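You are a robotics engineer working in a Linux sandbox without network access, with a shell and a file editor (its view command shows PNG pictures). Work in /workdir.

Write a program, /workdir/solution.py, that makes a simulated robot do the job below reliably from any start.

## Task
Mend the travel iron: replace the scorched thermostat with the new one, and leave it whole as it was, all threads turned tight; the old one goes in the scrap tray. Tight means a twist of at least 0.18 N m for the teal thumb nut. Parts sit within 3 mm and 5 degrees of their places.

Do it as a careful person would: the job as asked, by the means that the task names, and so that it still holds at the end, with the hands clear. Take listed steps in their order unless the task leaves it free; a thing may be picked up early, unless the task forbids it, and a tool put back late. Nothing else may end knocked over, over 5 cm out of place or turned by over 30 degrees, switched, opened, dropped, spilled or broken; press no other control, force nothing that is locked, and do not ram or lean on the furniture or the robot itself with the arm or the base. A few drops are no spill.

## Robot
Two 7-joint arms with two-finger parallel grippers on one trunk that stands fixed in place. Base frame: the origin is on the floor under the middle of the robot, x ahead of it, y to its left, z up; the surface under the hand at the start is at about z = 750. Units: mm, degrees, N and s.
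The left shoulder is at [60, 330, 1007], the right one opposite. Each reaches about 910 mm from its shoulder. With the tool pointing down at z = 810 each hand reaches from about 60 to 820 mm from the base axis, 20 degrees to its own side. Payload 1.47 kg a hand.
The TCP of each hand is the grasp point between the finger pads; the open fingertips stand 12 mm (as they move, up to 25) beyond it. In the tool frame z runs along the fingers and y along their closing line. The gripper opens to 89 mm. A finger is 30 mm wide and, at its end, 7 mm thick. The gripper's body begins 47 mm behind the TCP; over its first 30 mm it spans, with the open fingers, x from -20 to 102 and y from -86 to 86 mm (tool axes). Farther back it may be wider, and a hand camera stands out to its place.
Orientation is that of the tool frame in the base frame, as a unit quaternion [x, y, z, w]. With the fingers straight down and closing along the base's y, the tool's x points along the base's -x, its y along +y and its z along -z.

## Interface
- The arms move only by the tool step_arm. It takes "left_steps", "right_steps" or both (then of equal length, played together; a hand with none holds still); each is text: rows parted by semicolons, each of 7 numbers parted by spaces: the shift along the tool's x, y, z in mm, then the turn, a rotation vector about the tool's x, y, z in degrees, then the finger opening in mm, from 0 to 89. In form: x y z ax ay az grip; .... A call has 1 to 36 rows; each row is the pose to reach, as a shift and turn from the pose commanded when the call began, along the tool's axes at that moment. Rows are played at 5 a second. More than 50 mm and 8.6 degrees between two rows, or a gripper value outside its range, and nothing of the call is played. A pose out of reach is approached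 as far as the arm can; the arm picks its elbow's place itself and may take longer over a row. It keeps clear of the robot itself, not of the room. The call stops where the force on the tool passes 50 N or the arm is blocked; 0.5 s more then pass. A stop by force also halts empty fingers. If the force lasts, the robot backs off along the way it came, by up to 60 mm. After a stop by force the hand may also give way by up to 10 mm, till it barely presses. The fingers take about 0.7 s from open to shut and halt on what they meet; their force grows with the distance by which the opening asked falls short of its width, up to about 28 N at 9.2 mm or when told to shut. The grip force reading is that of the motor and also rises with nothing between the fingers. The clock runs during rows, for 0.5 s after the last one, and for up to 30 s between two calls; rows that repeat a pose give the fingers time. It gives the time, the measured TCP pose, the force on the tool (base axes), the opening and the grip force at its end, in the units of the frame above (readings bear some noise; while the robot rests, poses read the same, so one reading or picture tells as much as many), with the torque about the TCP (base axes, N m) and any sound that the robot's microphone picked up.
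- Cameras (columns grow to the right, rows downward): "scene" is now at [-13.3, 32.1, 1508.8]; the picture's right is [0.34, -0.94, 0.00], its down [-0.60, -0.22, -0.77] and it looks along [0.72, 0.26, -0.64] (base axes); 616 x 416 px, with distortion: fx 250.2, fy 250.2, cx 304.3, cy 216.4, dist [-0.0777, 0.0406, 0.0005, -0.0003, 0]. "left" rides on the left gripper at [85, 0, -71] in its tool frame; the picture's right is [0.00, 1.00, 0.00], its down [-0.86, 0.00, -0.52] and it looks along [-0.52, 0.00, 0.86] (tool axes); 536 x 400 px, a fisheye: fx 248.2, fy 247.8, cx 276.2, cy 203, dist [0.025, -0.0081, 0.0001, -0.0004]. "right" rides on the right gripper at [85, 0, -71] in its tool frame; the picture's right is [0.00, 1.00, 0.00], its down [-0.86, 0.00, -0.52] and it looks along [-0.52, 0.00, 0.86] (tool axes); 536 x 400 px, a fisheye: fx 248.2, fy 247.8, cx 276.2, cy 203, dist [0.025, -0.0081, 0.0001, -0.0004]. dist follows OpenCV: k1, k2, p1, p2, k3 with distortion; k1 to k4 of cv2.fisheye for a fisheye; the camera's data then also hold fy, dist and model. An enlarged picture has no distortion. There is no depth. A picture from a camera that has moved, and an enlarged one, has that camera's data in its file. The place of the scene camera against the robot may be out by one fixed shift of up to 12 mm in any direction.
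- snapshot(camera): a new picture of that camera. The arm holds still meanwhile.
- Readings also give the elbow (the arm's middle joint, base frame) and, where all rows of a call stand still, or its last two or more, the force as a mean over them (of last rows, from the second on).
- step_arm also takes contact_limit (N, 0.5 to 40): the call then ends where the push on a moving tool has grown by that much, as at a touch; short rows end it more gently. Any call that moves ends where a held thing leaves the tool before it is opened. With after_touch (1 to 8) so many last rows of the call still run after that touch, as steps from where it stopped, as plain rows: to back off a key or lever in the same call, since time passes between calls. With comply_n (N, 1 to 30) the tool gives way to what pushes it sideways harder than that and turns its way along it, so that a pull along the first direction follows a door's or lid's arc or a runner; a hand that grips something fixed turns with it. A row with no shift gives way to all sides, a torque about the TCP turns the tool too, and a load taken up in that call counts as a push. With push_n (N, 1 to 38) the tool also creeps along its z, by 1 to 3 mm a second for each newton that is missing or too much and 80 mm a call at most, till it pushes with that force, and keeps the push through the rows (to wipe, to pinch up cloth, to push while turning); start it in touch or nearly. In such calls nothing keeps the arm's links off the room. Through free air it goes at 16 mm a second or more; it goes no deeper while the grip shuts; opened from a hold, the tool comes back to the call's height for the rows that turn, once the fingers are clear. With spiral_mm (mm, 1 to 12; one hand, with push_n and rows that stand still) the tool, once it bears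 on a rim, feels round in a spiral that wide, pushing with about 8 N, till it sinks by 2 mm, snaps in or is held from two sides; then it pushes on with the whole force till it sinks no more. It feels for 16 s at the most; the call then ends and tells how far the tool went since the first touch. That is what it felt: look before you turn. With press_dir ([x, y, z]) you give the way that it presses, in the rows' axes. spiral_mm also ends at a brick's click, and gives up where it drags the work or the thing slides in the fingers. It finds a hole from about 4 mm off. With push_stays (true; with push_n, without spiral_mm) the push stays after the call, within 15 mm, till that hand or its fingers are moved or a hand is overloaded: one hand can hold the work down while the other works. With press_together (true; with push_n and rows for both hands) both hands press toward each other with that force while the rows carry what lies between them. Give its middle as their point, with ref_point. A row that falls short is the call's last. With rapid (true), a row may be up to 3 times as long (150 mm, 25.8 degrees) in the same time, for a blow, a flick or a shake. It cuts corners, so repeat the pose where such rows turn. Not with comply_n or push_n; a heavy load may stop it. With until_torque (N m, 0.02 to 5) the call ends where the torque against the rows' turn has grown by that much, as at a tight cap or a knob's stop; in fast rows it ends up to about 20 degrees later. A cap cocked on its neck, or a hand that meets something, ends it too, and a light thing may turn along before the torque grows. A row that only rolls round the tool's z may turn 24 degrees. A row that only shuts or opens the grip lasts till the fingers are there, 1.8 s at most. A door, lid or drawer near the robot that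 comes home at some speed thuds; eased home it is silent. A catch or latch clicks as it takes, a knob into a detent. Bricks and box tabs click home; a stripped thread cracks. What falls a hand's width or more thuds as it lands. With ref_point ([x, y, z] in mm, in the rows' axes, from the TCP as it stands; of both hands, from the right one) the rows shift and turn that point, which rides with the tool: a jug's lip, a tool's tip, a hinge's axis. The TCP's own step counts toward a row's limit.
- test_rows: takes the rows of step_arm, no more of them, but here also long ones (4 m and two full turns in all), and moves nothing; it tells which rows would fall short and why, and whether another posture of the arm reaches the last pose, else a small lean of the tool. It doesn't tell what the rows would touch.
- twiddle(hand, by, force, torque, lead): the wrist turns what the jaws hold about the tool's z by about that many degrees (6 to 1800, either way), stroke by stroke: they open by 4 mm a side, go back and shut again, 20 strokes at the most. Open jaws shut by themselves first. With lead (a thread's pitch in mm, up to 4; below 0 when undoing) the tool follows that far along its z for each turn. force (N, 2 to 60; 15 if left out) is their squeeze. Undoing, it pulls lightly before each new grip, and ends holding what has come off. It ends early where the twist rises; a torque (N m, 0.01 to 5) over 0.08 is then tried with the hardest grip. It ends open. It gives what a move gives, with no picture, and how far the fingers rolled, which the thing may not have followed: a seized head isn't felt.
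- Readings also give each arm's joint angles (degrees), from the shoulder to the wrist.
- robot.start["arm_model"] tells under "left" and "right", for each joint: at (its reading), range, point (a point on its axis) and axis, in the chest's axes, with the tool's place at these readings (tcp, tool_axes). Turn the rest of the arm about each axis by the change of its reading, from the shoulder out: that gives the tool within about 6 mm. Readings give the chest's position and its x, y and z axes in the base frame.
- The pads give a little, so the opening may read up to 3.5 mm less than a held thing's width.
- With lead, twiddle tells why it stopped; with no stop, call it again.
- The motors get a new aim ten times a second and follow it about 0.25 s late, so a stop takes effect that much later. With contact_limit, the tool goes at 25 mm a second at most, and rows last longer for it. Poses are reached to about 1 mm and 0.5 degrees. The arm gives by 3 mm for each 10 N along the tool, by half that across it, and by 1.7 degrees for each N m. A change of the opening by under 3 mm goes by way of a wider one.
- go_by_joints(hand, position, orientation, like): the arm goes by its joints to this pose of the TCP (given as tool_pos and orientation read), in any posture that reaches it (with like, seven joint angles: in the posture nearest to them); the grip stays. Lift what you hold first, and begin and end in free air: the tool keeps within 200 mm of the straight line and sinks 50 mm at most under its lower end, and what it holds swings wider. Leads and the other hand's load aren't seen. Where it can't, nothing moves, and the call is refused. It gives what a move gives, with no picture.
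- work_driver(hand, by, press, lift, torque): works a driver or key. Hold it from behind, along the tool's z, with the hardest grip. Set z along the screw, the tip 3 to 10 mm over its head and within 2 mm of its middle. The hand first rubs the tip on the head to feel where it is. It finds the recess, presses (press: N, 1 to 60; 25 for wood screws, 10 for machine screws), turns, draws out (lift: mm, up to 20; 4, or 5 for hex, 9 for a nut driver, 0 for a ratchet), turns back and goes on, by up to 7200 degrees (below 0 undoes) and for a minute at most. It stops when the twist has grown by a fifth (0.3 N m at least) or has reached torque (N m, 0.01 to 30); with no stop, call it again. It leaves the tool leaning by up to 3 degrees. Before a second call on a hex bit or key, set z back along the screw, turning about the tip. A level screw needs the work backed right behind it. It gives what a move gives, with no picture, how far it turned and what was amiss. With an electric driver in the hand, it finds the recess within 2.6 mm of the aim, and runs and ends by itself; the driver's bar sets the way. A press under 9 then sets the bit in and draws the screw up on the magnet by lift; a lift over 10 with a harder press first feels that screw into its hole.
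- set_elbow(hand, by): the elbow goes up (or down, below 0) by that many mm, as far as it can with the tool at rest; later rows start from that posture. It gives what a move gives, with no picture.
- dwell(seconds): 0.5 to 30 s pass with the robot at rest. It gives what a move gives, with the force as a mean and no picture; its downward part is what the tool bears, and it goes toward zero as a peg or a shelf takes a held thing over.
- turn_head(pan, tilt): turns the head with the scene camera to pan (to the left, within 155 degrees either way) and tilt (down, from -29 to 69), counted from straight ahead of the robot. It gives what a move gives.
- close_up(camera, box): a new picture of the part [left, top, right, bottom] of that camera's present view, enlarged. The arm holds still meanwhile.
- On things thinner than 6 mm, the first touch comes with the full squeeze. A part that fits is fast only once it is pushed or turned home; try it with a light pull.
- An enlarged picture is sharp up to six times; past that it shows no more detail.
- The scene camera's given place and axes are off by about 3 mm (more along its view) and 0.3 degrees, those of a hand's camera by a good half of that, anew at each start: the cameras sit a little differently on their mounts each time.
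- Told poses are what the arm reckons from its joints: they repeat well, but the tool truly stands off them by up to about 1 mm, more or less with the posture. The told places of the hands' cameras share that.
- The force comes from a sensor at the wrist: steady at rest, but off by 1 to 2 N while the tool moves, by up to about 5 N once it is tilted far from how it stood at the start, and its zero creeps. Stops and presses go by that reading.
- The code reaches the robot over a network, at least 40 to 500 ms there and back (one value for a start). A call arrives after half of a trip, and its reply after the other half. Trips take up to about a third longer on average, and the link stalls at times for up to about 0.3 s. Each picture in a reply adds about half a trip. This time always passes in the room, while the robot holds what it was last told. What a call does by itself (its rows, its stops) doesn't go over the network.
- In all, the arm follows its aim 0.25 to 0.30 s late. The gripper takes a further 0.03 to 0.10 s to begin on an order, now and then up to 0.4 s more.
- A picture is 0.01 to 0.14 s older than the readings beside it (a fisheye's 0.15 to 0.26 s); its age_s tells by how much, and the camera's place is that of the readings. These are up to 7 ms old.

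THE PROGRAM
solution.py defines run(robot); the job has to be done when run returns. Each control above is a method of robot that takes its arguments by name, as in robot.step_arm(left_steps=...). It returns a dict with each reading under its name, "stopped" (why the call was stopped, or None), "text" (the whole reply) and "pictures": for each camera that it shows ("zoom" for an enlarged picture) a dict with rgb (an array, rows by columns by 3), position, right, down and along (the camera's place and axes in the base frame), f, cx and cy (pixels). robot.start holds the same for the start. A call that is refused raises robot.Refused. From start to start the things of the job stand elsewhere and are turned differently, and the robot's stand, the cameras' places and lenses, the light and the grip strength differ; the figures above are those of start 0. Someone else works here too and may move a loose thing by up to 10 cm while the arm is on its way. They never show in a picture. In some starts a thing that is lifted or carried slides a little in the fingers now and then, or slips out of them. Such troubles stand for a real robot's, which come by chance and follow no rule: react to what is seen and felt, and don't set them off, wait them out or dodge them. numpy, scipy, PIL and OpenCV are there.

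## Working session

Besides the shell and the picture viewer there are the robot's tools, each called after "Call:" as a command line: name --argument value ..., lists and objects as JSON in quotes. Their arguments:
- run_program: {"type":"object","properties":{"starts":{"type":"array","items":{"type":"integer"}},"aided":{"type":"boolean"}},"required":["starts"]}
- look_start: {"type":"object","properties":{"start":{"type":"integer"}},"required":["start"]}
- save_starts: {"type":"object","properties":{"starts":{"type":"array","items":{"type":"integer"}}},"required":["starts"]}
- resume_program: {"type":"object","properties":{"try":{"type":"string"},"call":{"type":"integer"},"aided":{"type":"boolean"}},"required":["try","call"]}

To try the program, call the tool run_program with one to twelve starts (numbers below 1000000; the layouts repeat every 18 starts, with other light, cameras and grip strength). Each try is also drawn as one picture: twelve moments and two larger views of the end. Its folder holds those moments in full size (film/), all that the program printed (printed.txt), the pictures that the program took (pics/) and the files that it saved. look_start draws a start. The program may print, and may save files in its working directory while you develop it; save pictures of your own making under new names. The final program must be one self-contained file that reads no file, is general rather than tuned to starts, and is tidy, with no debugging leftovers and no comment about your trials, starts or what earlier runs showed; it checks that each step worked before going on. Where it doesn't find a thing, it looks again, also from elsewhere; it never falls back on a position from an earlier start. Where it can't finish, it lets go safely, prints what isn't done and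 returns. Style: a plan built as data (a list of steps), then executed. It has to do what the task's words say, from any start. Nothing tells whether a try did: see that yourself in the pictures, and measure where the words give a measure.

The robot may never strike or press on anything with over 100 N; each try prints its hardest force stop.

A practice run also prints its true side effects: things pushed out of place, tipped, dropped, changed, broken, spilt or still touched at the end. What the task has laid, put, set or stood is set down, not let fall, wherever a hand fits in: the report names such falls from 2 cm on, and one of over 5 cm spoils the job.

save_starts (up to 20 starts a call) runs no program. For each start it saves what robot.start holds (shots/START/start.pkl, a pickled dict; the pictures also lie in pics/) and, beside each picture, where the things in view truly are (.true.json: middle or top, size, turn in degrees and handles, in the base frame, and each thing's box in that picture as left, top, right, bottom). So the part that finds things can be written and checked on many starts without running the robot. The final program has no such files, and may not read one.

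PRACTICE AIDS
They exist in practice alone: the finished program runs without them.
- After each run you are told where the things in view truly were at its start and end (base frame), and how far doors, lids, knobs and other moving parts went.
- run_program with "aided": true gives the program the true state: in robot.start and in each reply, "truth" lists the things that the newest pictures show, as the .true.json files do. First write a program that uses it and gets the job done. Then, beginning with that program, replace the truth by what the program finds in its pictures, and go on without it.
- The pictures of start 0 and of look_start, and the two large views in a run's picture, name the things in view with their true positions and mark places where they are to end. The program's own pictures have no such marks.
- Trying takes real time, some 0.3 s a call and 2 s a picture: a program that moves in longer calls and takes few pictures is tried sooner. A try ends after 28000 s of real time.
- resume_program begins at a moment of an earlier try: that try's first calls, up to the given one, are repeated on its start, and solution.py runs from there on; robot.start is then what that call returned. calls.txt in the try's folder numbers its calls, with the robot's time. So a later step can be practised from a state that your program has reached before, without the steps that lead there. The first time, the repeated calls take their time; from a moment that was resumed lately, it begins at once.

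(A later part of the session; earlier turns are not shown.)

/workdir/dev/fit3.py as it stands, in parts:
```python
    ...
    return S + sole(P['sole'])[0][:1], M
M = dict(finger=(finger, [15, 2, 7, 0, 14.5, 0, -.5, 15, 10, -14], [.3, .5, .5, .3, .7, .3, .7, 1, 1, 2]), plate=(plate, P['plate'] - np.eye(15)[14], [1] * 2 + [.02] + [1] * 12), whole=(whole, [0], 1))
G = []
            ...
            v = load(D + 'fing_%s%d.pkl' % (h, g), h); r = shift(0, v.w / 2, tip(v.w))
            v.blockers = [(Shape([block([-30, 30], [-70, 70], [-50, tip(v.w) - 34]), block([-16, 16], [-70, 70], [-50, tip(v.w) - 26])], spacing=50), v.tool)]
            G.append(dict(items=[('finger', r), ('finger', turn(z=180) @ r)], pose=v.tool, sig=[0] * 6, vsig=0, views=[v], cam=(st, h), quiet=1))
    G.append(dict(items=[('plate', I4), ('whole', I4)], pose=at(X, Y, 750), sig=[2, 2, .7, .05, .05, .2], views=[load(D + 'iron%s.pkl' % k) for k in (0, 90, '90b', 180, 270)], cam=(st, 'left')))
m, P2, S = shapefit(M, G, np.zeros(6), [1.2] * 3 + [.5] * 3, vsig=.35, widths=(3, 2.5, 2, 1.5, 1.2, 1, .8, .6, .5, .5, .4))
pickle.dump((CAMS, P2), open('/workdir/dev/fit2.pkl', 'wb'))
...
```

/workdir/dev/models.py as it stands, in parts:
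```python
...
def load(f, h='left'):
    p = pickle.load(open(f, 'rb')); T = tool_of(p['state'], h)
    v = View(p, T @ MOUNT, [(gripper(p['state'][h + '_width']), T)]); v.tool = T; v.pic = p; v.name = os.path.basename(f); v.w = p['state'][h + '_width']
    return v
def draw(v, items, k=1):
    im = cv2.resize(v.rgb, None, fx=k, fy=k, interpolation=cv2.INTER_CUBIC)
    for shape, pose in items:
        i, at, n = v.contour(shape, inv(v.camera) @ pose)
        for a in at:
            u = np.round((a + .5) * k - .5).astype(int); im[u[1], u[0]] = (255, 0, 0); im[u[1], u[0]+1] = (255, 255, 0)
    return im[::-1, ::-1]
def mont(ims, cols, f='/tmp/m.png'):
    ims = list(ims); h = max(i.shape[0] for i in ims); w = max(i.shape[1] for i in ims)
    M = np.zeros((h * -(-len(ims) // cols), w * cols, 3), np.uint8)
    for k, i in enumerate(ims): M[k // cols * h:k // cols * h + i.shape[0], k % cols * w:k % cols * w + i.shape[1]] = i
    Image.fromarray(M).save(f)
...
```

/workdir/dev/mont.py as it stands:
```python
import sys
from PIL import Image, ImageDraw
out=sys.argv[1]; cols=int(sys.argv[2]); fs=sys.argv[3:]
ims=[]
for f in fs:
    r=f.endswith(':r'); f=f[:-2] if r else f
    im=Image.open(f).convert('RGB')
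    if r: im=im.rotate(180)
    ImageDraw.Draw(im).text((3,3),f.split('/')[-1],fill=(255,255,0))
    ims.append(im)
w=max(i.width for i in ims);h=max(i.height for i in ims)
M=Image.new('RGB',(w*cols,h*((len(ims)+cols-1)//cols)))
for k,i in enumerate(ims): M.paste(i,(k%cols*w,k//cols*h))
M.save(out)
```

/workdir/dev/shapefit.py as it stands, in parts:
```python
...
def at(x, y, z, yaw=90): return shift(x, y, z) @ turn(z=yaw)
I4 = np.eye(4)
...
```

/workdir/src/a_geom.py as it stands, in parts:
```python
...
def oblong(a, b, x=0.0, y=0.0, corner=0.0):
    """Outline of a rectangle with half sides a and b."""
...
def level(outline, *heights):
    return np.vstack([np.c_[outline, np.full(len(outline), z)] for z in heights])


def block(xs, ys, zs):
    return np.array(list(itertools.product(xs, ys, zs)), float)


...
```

View /tmp/m.png

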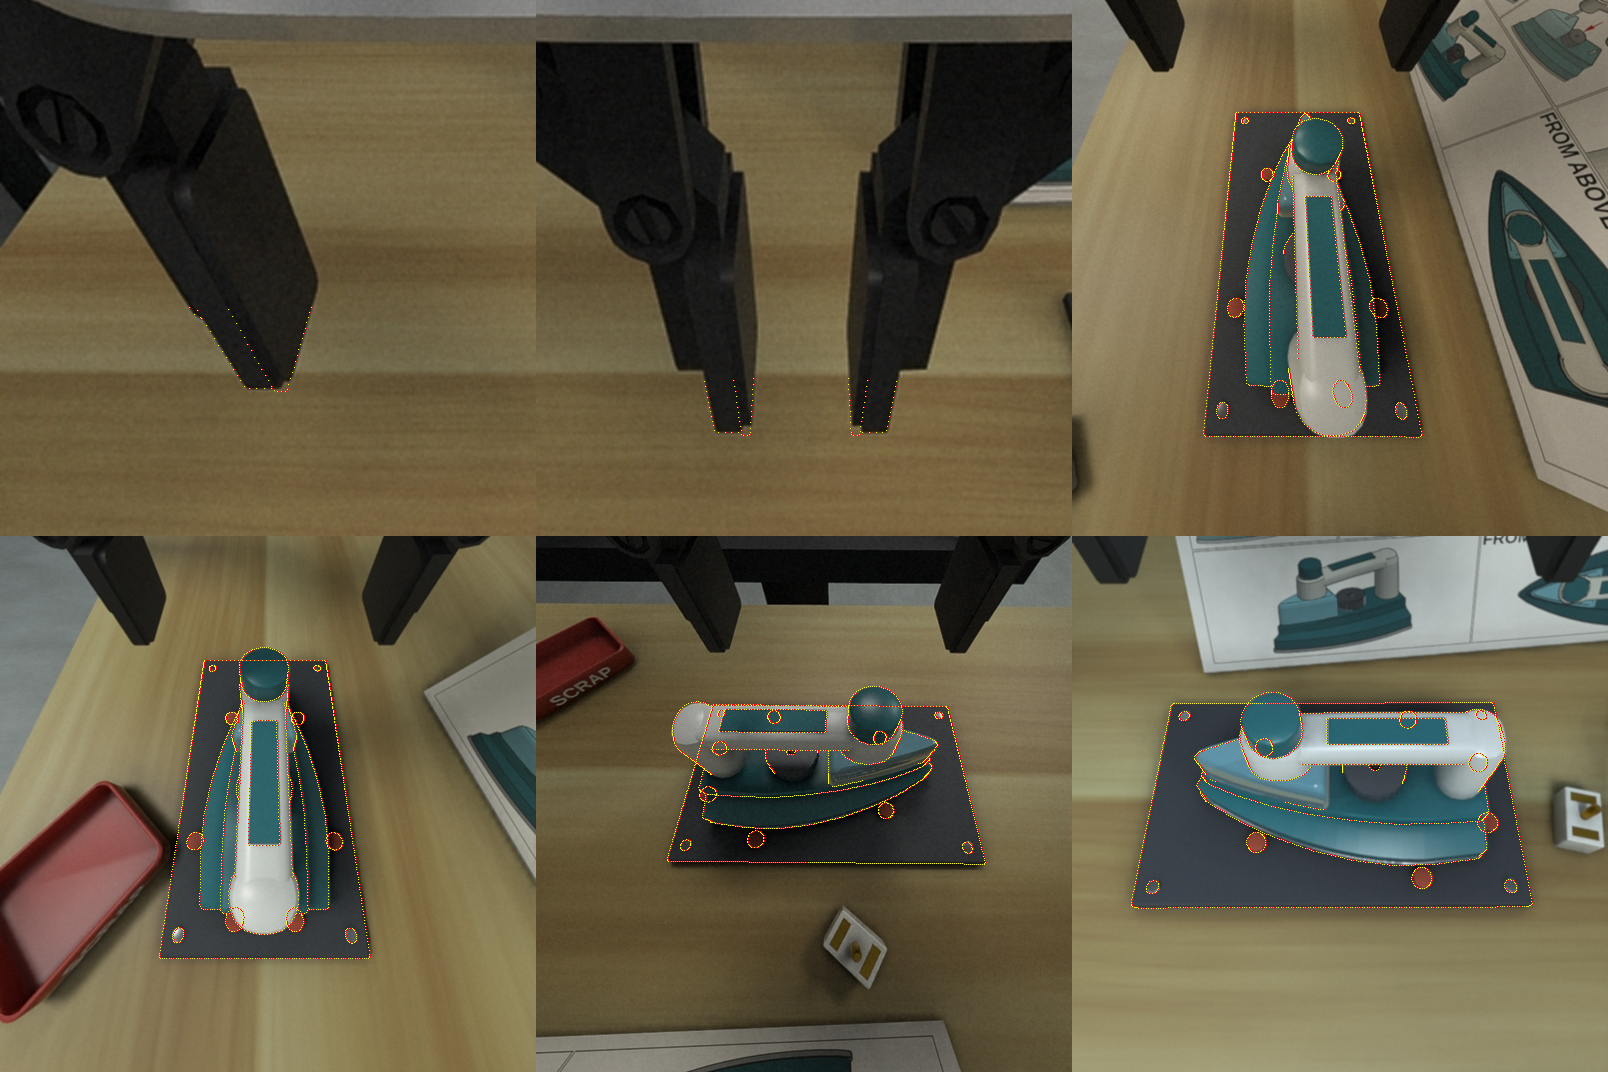

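```bash
cd /workdir && python3 - <<'EOF'
s=open('dev/fit3.py').read()
s=s.replace("block([-30, 30], [-70, 70], [-50, tip(v.w) - 34]), ","")
s=s.replace("[15, 2, 7, 0, 14.5, 0, -.5, 15, 10, -14], [.3, .5, .5, .3, .7, .3, .7, 1, 1, 2]","[15.8, 1.8, 7, -.3, 15.5, 0, -.5, 15, 12, -17], [.3, .5, .5, .3, .1, .3, .1, .1, 1, 2]")
s=s.replace("sig=[2, 2, .7, .05, .05, .2]","sig=[2, 2, .3, .05, .05, .2]").replace("[1.2] * 3 + [.5] * 3","[1.5, 1, 2.5] + [.3] * 3").replace("at(X, Y, 750)","at(X, Y, 750.1)")
s=s.replace("M = dict(finger","""def tray(p):
    a, b, c, a0, b0, h, wall = p
    return [np.r_[level(oblong(a0, b0, corner=c), 0), level(oblong(a, b, corner=c), h - 2, h)]], [level(oblong(a - wall, b - wall, corner=c - wall), h)]
M = dict(tray=(tray, [55, 40, 10, 51, 36, 25, 3], [1, 1, 3, 3, 3, .2, 1]), finger""")
s=s.replace("    G.append(dict(items=[('plate'","""    if os.path.exists(D + 'right_tray.pkl'):
        v = load(D + 'right_tray.pkl', 'right'); t = [t for t in v.pic['truth'] if t['name'] == 'scrap tray'][0]
        G.append(dict(items=[('tray', I4)], pose=at(*t.get('top', t.get('centre'))[:2], 750, t['yaw']), sig=[1, 1, .3, .05, .05, .5], views=[v], cam=(st, 'right')))
    G.append(dict(items=[('plate'""")
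s=s[:s.index("mont([")]+"""T=[g for g in G if g['items'][0][0]=='tray']; Fg=[g for g in G if g.get('quiet')]
mont([draw(g['views'][0], [(S[n], g['fit'] @ r) for n, r in g['items']], z)[a] for g, z, a in [(Fg[18], 2, np.s_[250:786, :536]), (Fg[20], 2, np.s_[250:786, 268:804]), (T[0], 1, np.s_[:])]], 3)
"""
open('dev/fit3.py','w').write(s)
EOF
python3 dev/fit3.py | cut -c1-150; python3 - <<'EOF'
import pickle,glob
for f in glob.glob('/workdir/runs/007_*/scene.pkl'):
    print([t for t in pickle.load(open(f,'rb'))['truth'] if t['name']=='leaflet'])
EOF
python3 dev/mont.py /tmp/m2.png 3 runs/007_start{1,13,17,5,9,6}/scene_wide.png
```

```text
mount None [0. 0. 0. 0. 0. 0.] +- [1.5 1.  2.5 0.3 0.3 0.3]
mount (1, 'left') [ 0.09  1.32  1.63 -0.16 -0.12  0.05] +- [0.07 0.11 0.1  0.01 0.01 0.07]
mount (1, 'right') [ 1.75 -0.29 -4.6   0.1   0.2  -0.03] +- [0.29 0.27 0.32 0.09 0.2  0.1 ]
mount (13, 'left') [-1.68 -1.08  2.24 -0.14 -0.05 -0.03] +- [0.08 0.11 0.1  0.01 0.01 0.07]
mount (13, 'right') [ 4.14 -1.14 -1.86 -0.2  -1.4  -0.07] +- [0.16 0.23 0.19 0.08 0.1  0.09]
mount (17, 'left') [ 0.75 -0.02 -0.34  0.14 -0.11 -0.06] +- [0.07 0.11 0.1  0.01 0.01 0.07]
mount (17, 'right') [ 0.93 -1.14  1.45 -0.45 -0.32 -0.01] +- [0.15 0.21 0.18 0.07 0.1  0.09]
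mount (5, 'left') [ 1.59 -0.43  0.04 -0.1  -0.28 -0.12] +- [0.07 0.11 0.1  0.01 0.01 0.07]
mount (5, 'right') [ 0.57  0.66 -0.39 -0.04 -0.21 -0.  ] +- [0.15 0.22 0.17 0.07 0.1  0.09]
mount (9, 'left') [-0.19 -0.25  0.13 -0.03 -0.22 -0.1 ] +- [0.08 0.11 0.1  0.01 0.01 0.07]
mount (9, 'right') [ 1.25  0.43 -2.   -0.04  0.26 -0.02] +- [0.27 0.24 0.3  0.08 0.19 0.1 ]
mount (6, 'left') [ 0.57 -0.54  3.01 -0.09 -0.47  0.1 ] +- [0.07 0.12 0.1  0.01 0.01 0.08]
mount (6, 'right') [ 0.62 -1.29  0.91 -0.15  0.24  0.15] +- [0.26 0.24 0.3  0.08 0.19 0.1 ]
tray [54.53, 38.35, 9.32, 49.49, 38.82, 25.04, 0.02]
finger [15.19, -0.01, 7.17, -0.95, 16.02, 1.89, -0.81, 14.93, 10.23, -18.61]
plate [119.55, 67.82, 7.69, 108.32, 57.25, 3.81, 50.59, 31.74, -51.54, 52.9, -96.87, 20.18, 5.69, 12.89, 3.05]
whole [0.0]
['plate', 'whole'] [743.32 201.52 749.76] [-0.06  0.02 -0.03] [0.99, 0.84, 0.97, 0.89, 0.89, 0.94, 0.89, 0.91, 0.89, 0.87] view rms 0.24
['tray'] [561.96 -20.84 749.81] [-0.03  0.11 -0.8 ] [0.72] view rms 0.27
['plate', 'whole'] [693.23  52.39 749.13] [0.   0.03 0.07] [0.89, 0.83, 0.94, 0.9, 0.87, 0.93, 0.85, 0.88, 0.91, 0.86] view rms 0.29
['tray'] [ 429.85 -181.68  750.37] [ 0.07  0.06 -0.02] [0.92] view rms 0.31
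['plate', 'whole'] [543.43 102.79 749.54] [-0.13 -0.17 -0.06] [0.99, 0.83, 0.96, 0.91, 0.84, 0.94, 0.85, 0.89, 0.9, 0.89] view rms 0.33
['tray'] [529.69 -90.31 750.01] [ 0.03 -0.02  0.24] [0.93] view rms 0.05
['plate', 'whole'] [593.62 201.81 749.84] [-0.07  0.04 -0.05] [0.99, 0.83, 0.96, 0.92, 0.83, 0.93, 0.98, 0.92, 0.92, 0.9] view rms 0.27
['plate', 'whole'] [693.3  102.26 749.75] [-0.04  0.    0.  ] [0.99, 0.84, 0.98, 0.91, 0.86, 0.93, 0.87, 0.93, 0.91, 0.87] view rms 0.17
['plate', 'whole'] [643.07 103.16 749.03] [ 0.05 -0.07  0.15] [1.0, 0.82, 0.97, 0.9, 0.89, 0.91, 0.93, 0.89, 0.92, 0.85] view rms 0.33
[0.83, 0.86, 0.86, 0.82, 0.88, 0.82, 0.74, 0.73, 0.75, 0.81, 0.8, 0.75, 0.82, 0.88, 0.86, 0.82, 0.88, 0.84, 0.82, 0.82, 0.79, 0.82, 0.78, 0.72, 0.81, 
[]
[]
[]
[]
[]
[]
```

View /tmp/m.png

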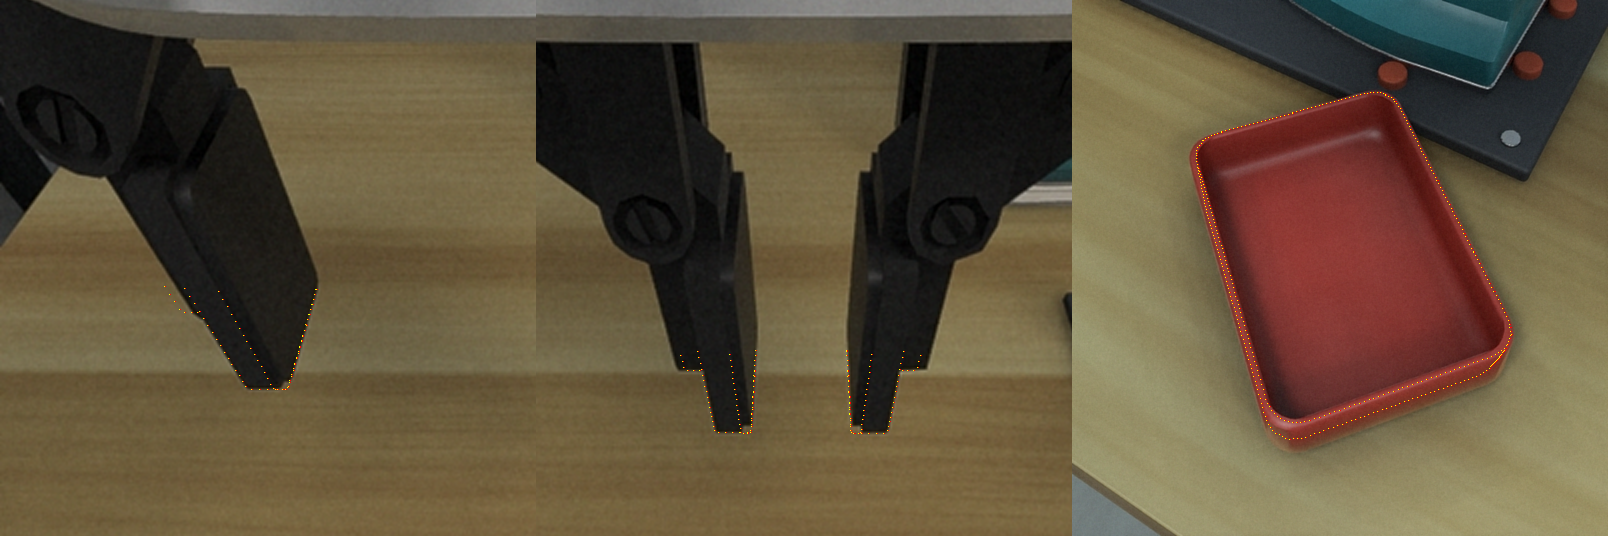

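View /tmp/m2.png

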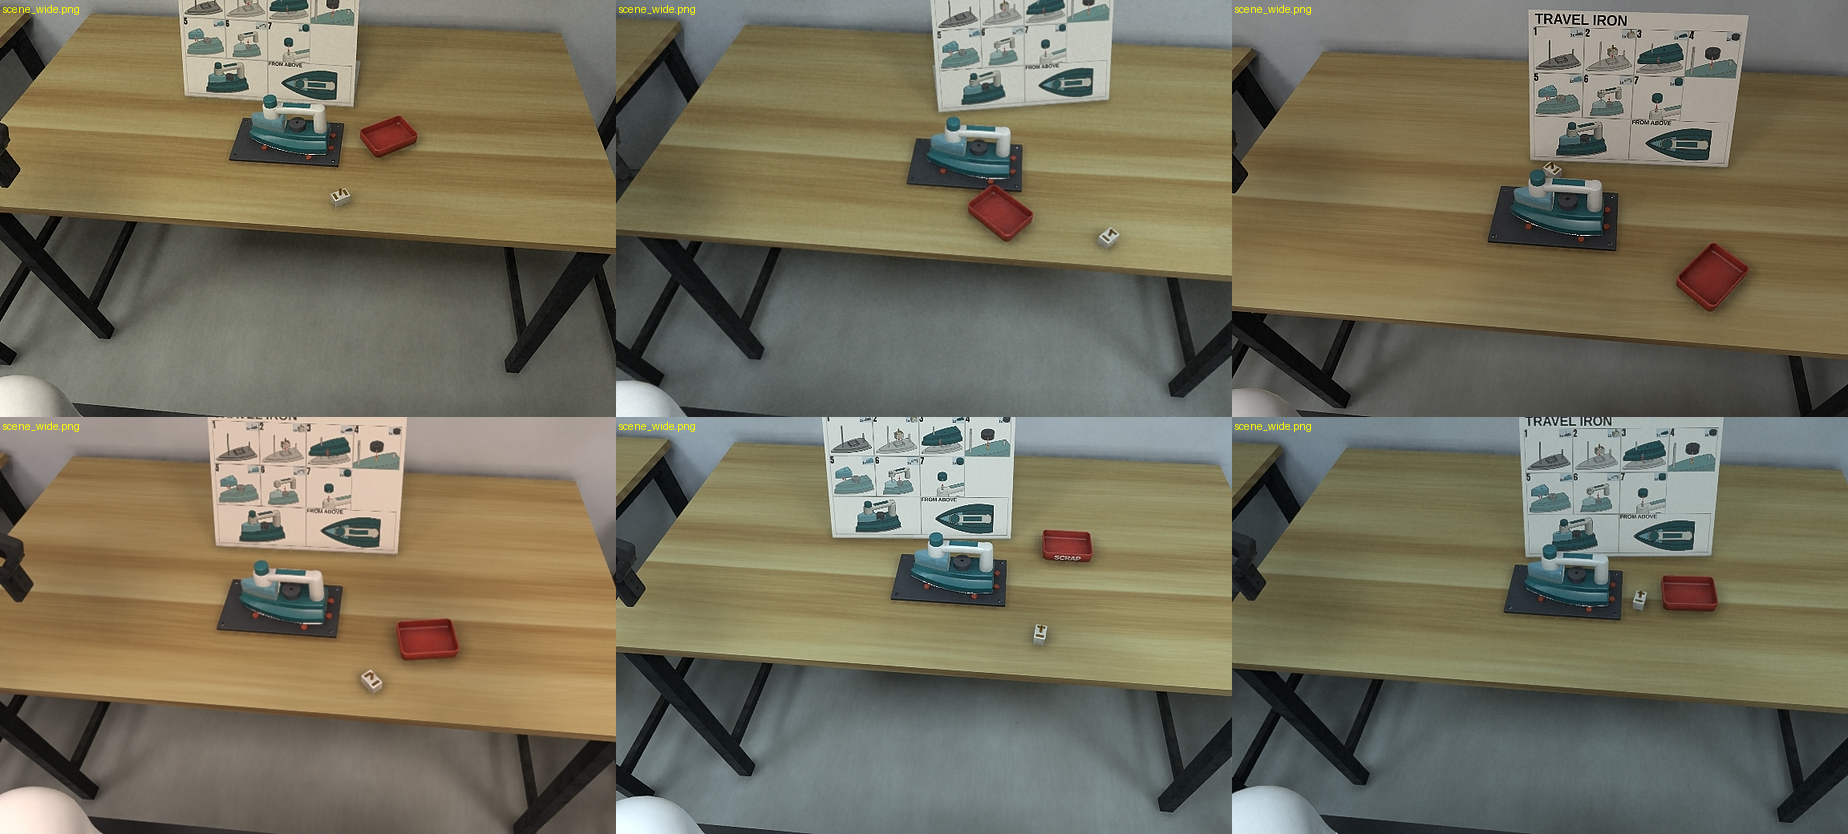

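```bash
cd /workdir && ls -la . src dev runs && cat src/a_geom.py src/c_vision.py
```

```text
.:
total 44
drwxr-xr-x  8 agent agent 4096 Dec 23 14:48 .
drwxr-xr-x 22 root  root  4096 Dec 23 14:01 ..
drwxr-xr-x  2 agent agent 4096 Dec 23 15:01 dev
drwxr-xr-x  2 agent agent 4096 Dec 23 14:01 pics
drwxr-xr-x 15 agent agent 4096 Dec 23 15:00 runs
drwxr-xr-x 20 agent agent 4096 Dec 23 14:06 shots
-rw-r--r--  1 agent agent 7135 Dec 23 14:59 solution.py
drwxr-xr-x  2 agent agent 4096 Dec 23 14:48 src
drwxr-xr-x  3 agent agent 4096 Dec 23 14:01 start0

dev:
total 88
drwxr-xr-x 2 agent agent 4096 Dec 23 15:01 .
drwxr-xr-x 8 agent agent 4096 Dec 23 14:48 ..
-rw-r--r-- 1 agent agent 5808 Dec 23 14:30 base.py
-rw-r--r-- 1 agent agent 1355 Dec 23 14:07 e1.py
-rw-r--r-- 1 agent agent 1189 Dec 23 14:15 e2.py
-rw-r--r-- 1 agent agent 1763 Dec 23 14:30 e3.py
-rw-r--r-- 1 agent agent 2340 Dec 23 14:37 e4.py
-rw-r--r-- 1 agent agent 2017 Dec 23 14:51 e5.py
-rw-r--r-- 1 agent agent 1018 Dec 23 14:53 e6.py
-rw-r--r-- 1 agent agent 1327 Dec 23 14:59 e7.py
-rw-r--r-- 1 agent agent 2612 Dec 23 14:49 fit0.pkl
-rw-r--r-- 1 agent agent 2806 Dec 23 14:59 fit1.pkl
-rw-r--r-- 1 agent agent 1642 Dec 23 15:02 fit2.pkl
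-rw-r--r-- 1 agent agent 2246 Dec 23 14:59 fit2.py
-rw-r--r-- 1 agent agent 2782 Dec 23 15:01 fit3.py
-rw-r--r-- 1 agent agent 2318 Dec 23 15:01 models.py
-rw-r--r-- 1 agent agent  501 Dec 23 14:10 mont.py
-rw-r--r-- 1 agent agent 1065 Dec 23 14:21 ortho.py
-rw-r--r-- 1 agent agent 9450 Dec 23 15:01 shapefit.py

runs:
total 60
drwxr-xr-x 15 agent agent 4096 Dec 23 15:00 .
drwxr-xr-x  8 agent agent 4096 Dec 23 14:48 ..
drwxr-xr-x  4 agent agent 4096 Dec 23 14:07 002_start0
drwxr-xr-x  4 agent agent 4096 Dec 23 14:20 003_start0
drwxr-xr-x  4 agent agent 4096 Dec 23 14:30 004_start0
drwxr-xr-x  4 agent agent 4096 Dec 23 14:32 005_start0
drwxr-xr-x  4 agent agent 4096 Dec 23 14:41 006_start0
drwxr-xr-x  4 agent agent 4096 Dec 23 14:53 007_start1
drwxr-xr-x  4 agent agent 4096 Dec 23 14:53 007_start13
drwxr-xr-x  4 agent agent 4096 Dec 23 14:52 007_start17
drwxr-xr-x  4 agent agent 4096 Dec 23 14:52 007_start5
drwxr-xr-x  4 agent agent 4096 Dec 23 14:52 007_start6
drwxr-xr-x  4 agent agent 4096 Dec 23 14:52 007_start9
drwxr-xr-x  4 agent agent 4096 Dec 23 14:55 008_start13
drwxr-xr-x  4 agent agent 4096 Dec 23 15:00 009_start3

src:
total 24
drwxr-xr-x 2 agent agent 4096 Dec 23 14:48 .
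drwxr-xr-x 8 agent agent 4096 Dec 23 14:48 ..
-rw-r--r-- 1 agent agent 6196 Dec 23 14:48 a_geom.py
-rw-r--r-- 1 agent agent 5338 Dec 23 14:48 c_vision.py
"""Mend the travel iron: swap the scorched thermostat for the new one.

The job is the list of steps in PLAN.  Things are located by fitting their
shapes to the edges in enlarged pictures, and each step checks its result.
Units are mm, degrees and N; a pose is a 4 x 4 matrix.
"""
import itertools
from dataclasses import dataclass

import cv2
import numpy as np
from scipy.spatial import ConvexHull
from scipy.spatial.transform import Rotation


class Trouble(Exception):
    """Something did not work."""


# ---------------------------------------------------------------- poses

def shift(x=0.0, y=0.0, z=0.0):
    pose = np.eye(4)
    pose[:3, 3] = x, y, z
    return pose


def turn(x=0.0, y=0.0, z=0.0):
    """The pose of a rotation vector."""
    pose = np.eye(4)
    pose[:3, :3] = cv2.Rodrigues(np.radians([x, y, z]))[0]
    return pose


def nudge(six):
    return shift(*six[:3]) @ turn(*six[3:])


def six_of(pose):
    """The shift and the rotation vector of a pose."""
    return np.r_[pose[:3, 3], Rotation.from_matrix(pose[:3, :3]).as_rotvec(degrees=True)]


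def inv(pose):
    return np.linalg.inv(pose)


def apply(pose, points):
    return np.asarray(points, float) @ pose[:3, :3].T + pose[:3, 3]


def norm(vectors):
    return np.linalg.norm(vectors, axis=-1)


def angle(a, b):
    return np.degrees(np.arctan2(norm(np.cross(a, b)), np.dot(a, b)))


def heading(vector):
    return np.degrees(np.arctan2(vector[1], vector[0]))


def wrap(degrees, period=360.0):
    return (degrees + period / 2) % period - period / 2


def swing(a, b):
    """The least turn that takes direction a to direction b."""
    axis = np.cross(a, b)
    if norm(axis) < 1e-9:
        axis = np.cross(a, np.roll(a, 1) * (1, -1, 1))
    return turn(*(axis / norm(axis) * angle(a, b)))


def about(point, motion):
    """The same turn, about a point."""
    return shift(*point) @ motion @ shift(*-np.asarray(point, float))


UP = np.array([0.0, 0.0, 1.0])
DOWNWARD = np.diag([-1.0, 1.0, -1.0, 1.0])  # fingers down, closing along y


# ---------------------------------------------------------------- shapes

def oval(a, b=None, x=0.0, y=0.0, power=2.0, sides=24):
    """Outline of a circle, an ellipse or (power over 2) a squarish ellipse."""
    t = np.arange(sides) * 2 * np.pi / sides
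    unit = np.c_[np.cos(t), np.sin(t)].round(9)
    return np.sign(unit) * np.abs(unit) ** (2 / power) * (a, b or a) + (x, y)


def oblong(a, b, x=0.0, y=0.0, corner=0.0):
    """Outline of a rectangle with half sides a and b."""
    points = []
    for k, (sx, sy) in enumerate([(1, 1), (-1, 1), (-1, -1), (1, -1)]):
        for t in np.radians(90 * k + np.array([0, 30, 60, 90] if corner else [0])):
            points.append((x + sx * (a - corner) + corner * np.cos(t),
                           y + sy * (b - corner) + corner * np.sin(t)))
    return np.array(points)


def boat(xs, half_widths):
    """Outline that is symmetric about the x axis."""
    side = np.c_[xs, half_widths]
    return np.r_[side, side[::-1] * (1, -1)]


def level(outline, *heights):
    return np.vstack([np.c_[outline, np.full(len(outline), z)] for z in heights])


def block(xs, ys, zs):
    return np.array(list(itertools.product(xs, ys, zs)), float)


class Shape:
    """Convex solids and the marks on them, with points sampled along all edges."""

    def __init__(self, solids, marks=(), spacing=2.0):
        self.solids, self.marks = list(solids), list(marks)
        self.corners = np.vstack(self.solids)
        self.middle = (self.corners.min(0) + self.corners.max(0)) / 2
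        self.radius = norm(self.corners - self.middle).max()
        edges, planes = [], []
        for solid in self.solids:
            hull = ConvexHull(solid)
            planes.append(np.unique(hull.equations.round(5), axis=0))
            for face, neighbours in enumerate(hull.neighbors):
                for k, other in enumerate(neighbours):
                    n, m = hull.equations[[face, other], :3]
                    if face < other and n @ m < 0.99999:
                        edges.append((*solid[np.delete(hull.simplices[face], k)], n, m))
        for mark in self.marks:
            edges += [(a, b, UP, -UP) for a, b in zip(mark, np.roll(mark, 1, 0))]
        self.planes = np.vstack(planes)
        self.first_planes = np.cumsum([0] + [len(p) for p in planes[:-1]])
        a, b, n, m = np.array(edges).transpose(1, 0, 2)
        lengths = norm(b - a)
        counts = np.ceil(lengths / spacing).astype(int)
        edge = np.repeat(np.arange(len(a)), counts)
        part = np.concatenate([(np.arange(c) + 0.5) / c for c in counts])
        self.points = a[edge] + (b - a)[edge] * part[:, None]
        self.tangents = ((b - a) / lengths[:, None])[edge]
        self.normals = np.stack([n[edge], m[edge]])
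        self.weights = (lengths / counts / spacing)[edge]

    def depth(self, points):
        """How far each point lies inside (below 0: at least that far outside)."""
        beyond = points @ self.planes[:, :3].T + self.planes[:, 3]
        return -np.maximum.reduceat(beyond, self.first_planes, axis=1).min(1)

    def hides(self, eye, points, margin):
        """Whether the shape, grown by margin, lies between the eye and each point."""
        start = self.planes[:, :3] @ eye + self.planes[:, 3] - margin
        rate = (points - eye) @ self.planes[:, :3].T + 1e-12
        crossing = -start / rate
        enter = np.maximum.reduceat(np.where(rate < 0, crossing, 0), self.first_planes, axis=1)
        leave = np.minimum.reduceat(np.where(rate > 0, crossing, 1), self.first_planes, axis=1)
        return (enter < np.minimum(leave, 1)).any(1)

    def outline(self, eye):
        """Indices of the edge points that the eye sees as outline or mark."""
        facing = (self.normals * (eye - self.points)).sum(2) > 0
        index = np.flatnonzero(facing[0] != facing[1])
        return index[~self.hides(eye, self.points[index], -0.05)]


def joined(*placed, spacing=2.5):
    """One shape made of (shape, pose) pairs."""
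    return Shape([apply(pose, s) for shape, pose in placed for s in shape.solids],
                 [apply(pose, m) for shape, pose in placed for m in shape.marks], spacing)


# ---------------------------------------------------------------- pictures

class View:
    """An enlarged picture, its camera's pose and the (shape, pose) pairs in its way."""

    def __init__(self, picture, camera, blockers=()):
        self.rgb = picture["rgb"]
        self.f = picture["f"]
        self.centre = np.array([picture["cx"], picture["cy"]])
        self.size = np.array(self.rgb.shape[1::-1])
        self.camera = camera
        self.blockers = list(blockers)
        smooth = cv2.GaussianBlur(self.rgb.astype(np.float32), (0, 0), 0.9)
        self.smooth = smooth * (120 / np.percentile(smooth[..., 1], 75))
        r, g, b = np.moveaxis(self.smooth, 2, 0)
        self.tones = np.dstack([(r + g + b) / 3, 1.5 * (r - g), 1.5 * (g - b)])

    def pixels(self, seen, points):
        """Pixels of points given in a frame whose pose in the camera's frame is seen."""
        p = apply(seen, points)
        return self.f * p[..., :2] / np.maximum(p[..., 2:], 1) + self.centre

    def inside(self, pixels, border=3):
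        return ((pixels >= border) & (pixels < self.size - 1 - border)).all(-1)

    def unhidden(self, points):
        """Which of these points (base frame) no blocker hides."""
        free = np.ones(len(points), bool)
        for shape, pose in self.blockers:
            back = inv(pose)
            free[free] = ~shape.hides(apply(back, self.camera[:3, 3]), apply(back, points[free]), 0.7)
        return free

    def contour(self, shape, seen):
        """The visible edge points of a shape: their indices, pixels and normals."""
        index = shape.outline(inv(seen)[:3, 3])
        index = index[self.inside(self.pixels(seen, shape.points[index]))]
        index = index[self.unhidden(apply(self.camera @ seen, shape.points[index]))]
        at = self.pixels(seen, shape.points[index])
        along = self.pixels(seen, shape.points[index] + 0.1 * shape.tangents[index]) - at
        return index, at, along[:, ::-1] * (1, -1) / (norm(along)[:, None] + 1e-9)

    def edges(self, at, normals, span):
        """For each pixel, the offset along its normal and the clarity of the likeliest edge."""
        reach = int(2 * span) + 3
        steps = np.arange(-reach, reach + 1)
        line = at[:, None] + steps[:, None] * normals[:, None]
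        aside = normals[:, None, ::-1] * (1, -1)
        profile = sum(sample(self.tones, line + k * aside) for k in (-1.5, 0, 1.5)) / 3
        slope = norm(profile[:, 2:] - profile[:, :-2]) / 2
        before, here, after = slope[:, :-2], slope[:, 1:-1], slope[:, 2:]
        steps = steps[2:-2]
        peaks = here * ((here >= before) & (here > after))
        best = (peaks / (peaks + 12) * np.exp(-0.5 * (steps / span) ** 2)).argmax(1)
        a, b, c, peak = (v[np.arange(len(at)), best] for v in (before, here, after, peaks))
        offsets = steps[best] + np.clip(0.5 * (c - a) / np.maximum(2 * b - a - c, 1e-6), -1, 1)
        return offsets, np.clip((peak - 1.0) / 3.0, 0, 1)


def sample(image, pixels):
    return cv2.remap(image, pixels.astype(np.float32), None, cv2.INTER_LINEAR,
                     borderMode=cv2.BORDER_REPLICATE)


def align(sights, sigma, span):
    """Find the numbers x that lay outlines on the edges in the pictures.

    sights(x) lists (view, shape, pose in that camera's frame); x is expected within
    sigma of zero, and the edges within span mm.  Gives x and the share that fits.
    """
    sigma = np.maximum(sigma, 1e-4)
    x, fitting = np.zeros(len(sigma)), 0.0
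    for width in np.r_[np.geomspace(span, 0.5, 6), 0.5, 0.5]:
        matrix, vector = np.diag(sigma ** -2.0), -x / sigma ** 2
        varied = [sights(x + 0.01 * step) for step in np.eye(len(x))]
        good = total = 0.0
        for k, (view, shape, seen) in enumerate(sights(x)):
            index, at, normals = view.contour(shape, seen)
            if len(index) < 6:
                continue
            scale = view.f / max(np.median(apply(seen, shape.points[index])[:, 2]), 30)
            offsets, clarity = view.edges(at, normals, max(width * scale, 1.5))
            slopes = np.stack([((view.pixels(v[k][2], shape.points[index]) - at) * normals).sum(1)
                               for v in varied], 1) / 0.01
            trust = clarity / (1 + (offsets / max(0.8 * width * scale, 1.2)) ** 2) ** 2
            weights = shape.weights[index] * trust / max(0.3 * scale, 0.8) ** 2
            matrix = matrix + slopes.T @ (slopes * weights[:, None])
            vector = vector + slopes.T @ (offsets * weights)
            good += shape.weights[index] @ (np.minimum(2 * clarity, 1) * (abs(offsets) < max(0.6 * scale, 1.3)))
            total += shape.weights[index].sum()
        x = x + np.linalg.solve(matrix, vector)
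        fitting = good / max(total, 8.0)
    return x, fitting


def fit(views, shape, pose, sigma, span=2.0, axes=None):
    """Refine a pose; sigma is its doubt along and about the given axes (else the base's)."""
    frame = np.eye(4) if axes is None else axes.copy()
    frame[:3, 3] = apply(pose, shape.middle)
    local = inv(frame) @ pose
    cameras = [inv(view.camera) @ frame for view in views]
    x, fitting = align(lambda x: [(v, shape, c @ nudge(x) @ local) for v, c in zip(views, cameras)],
                       np.array(sigma, float), span)
    return frame @ nudge(x) @ local, fitting
```

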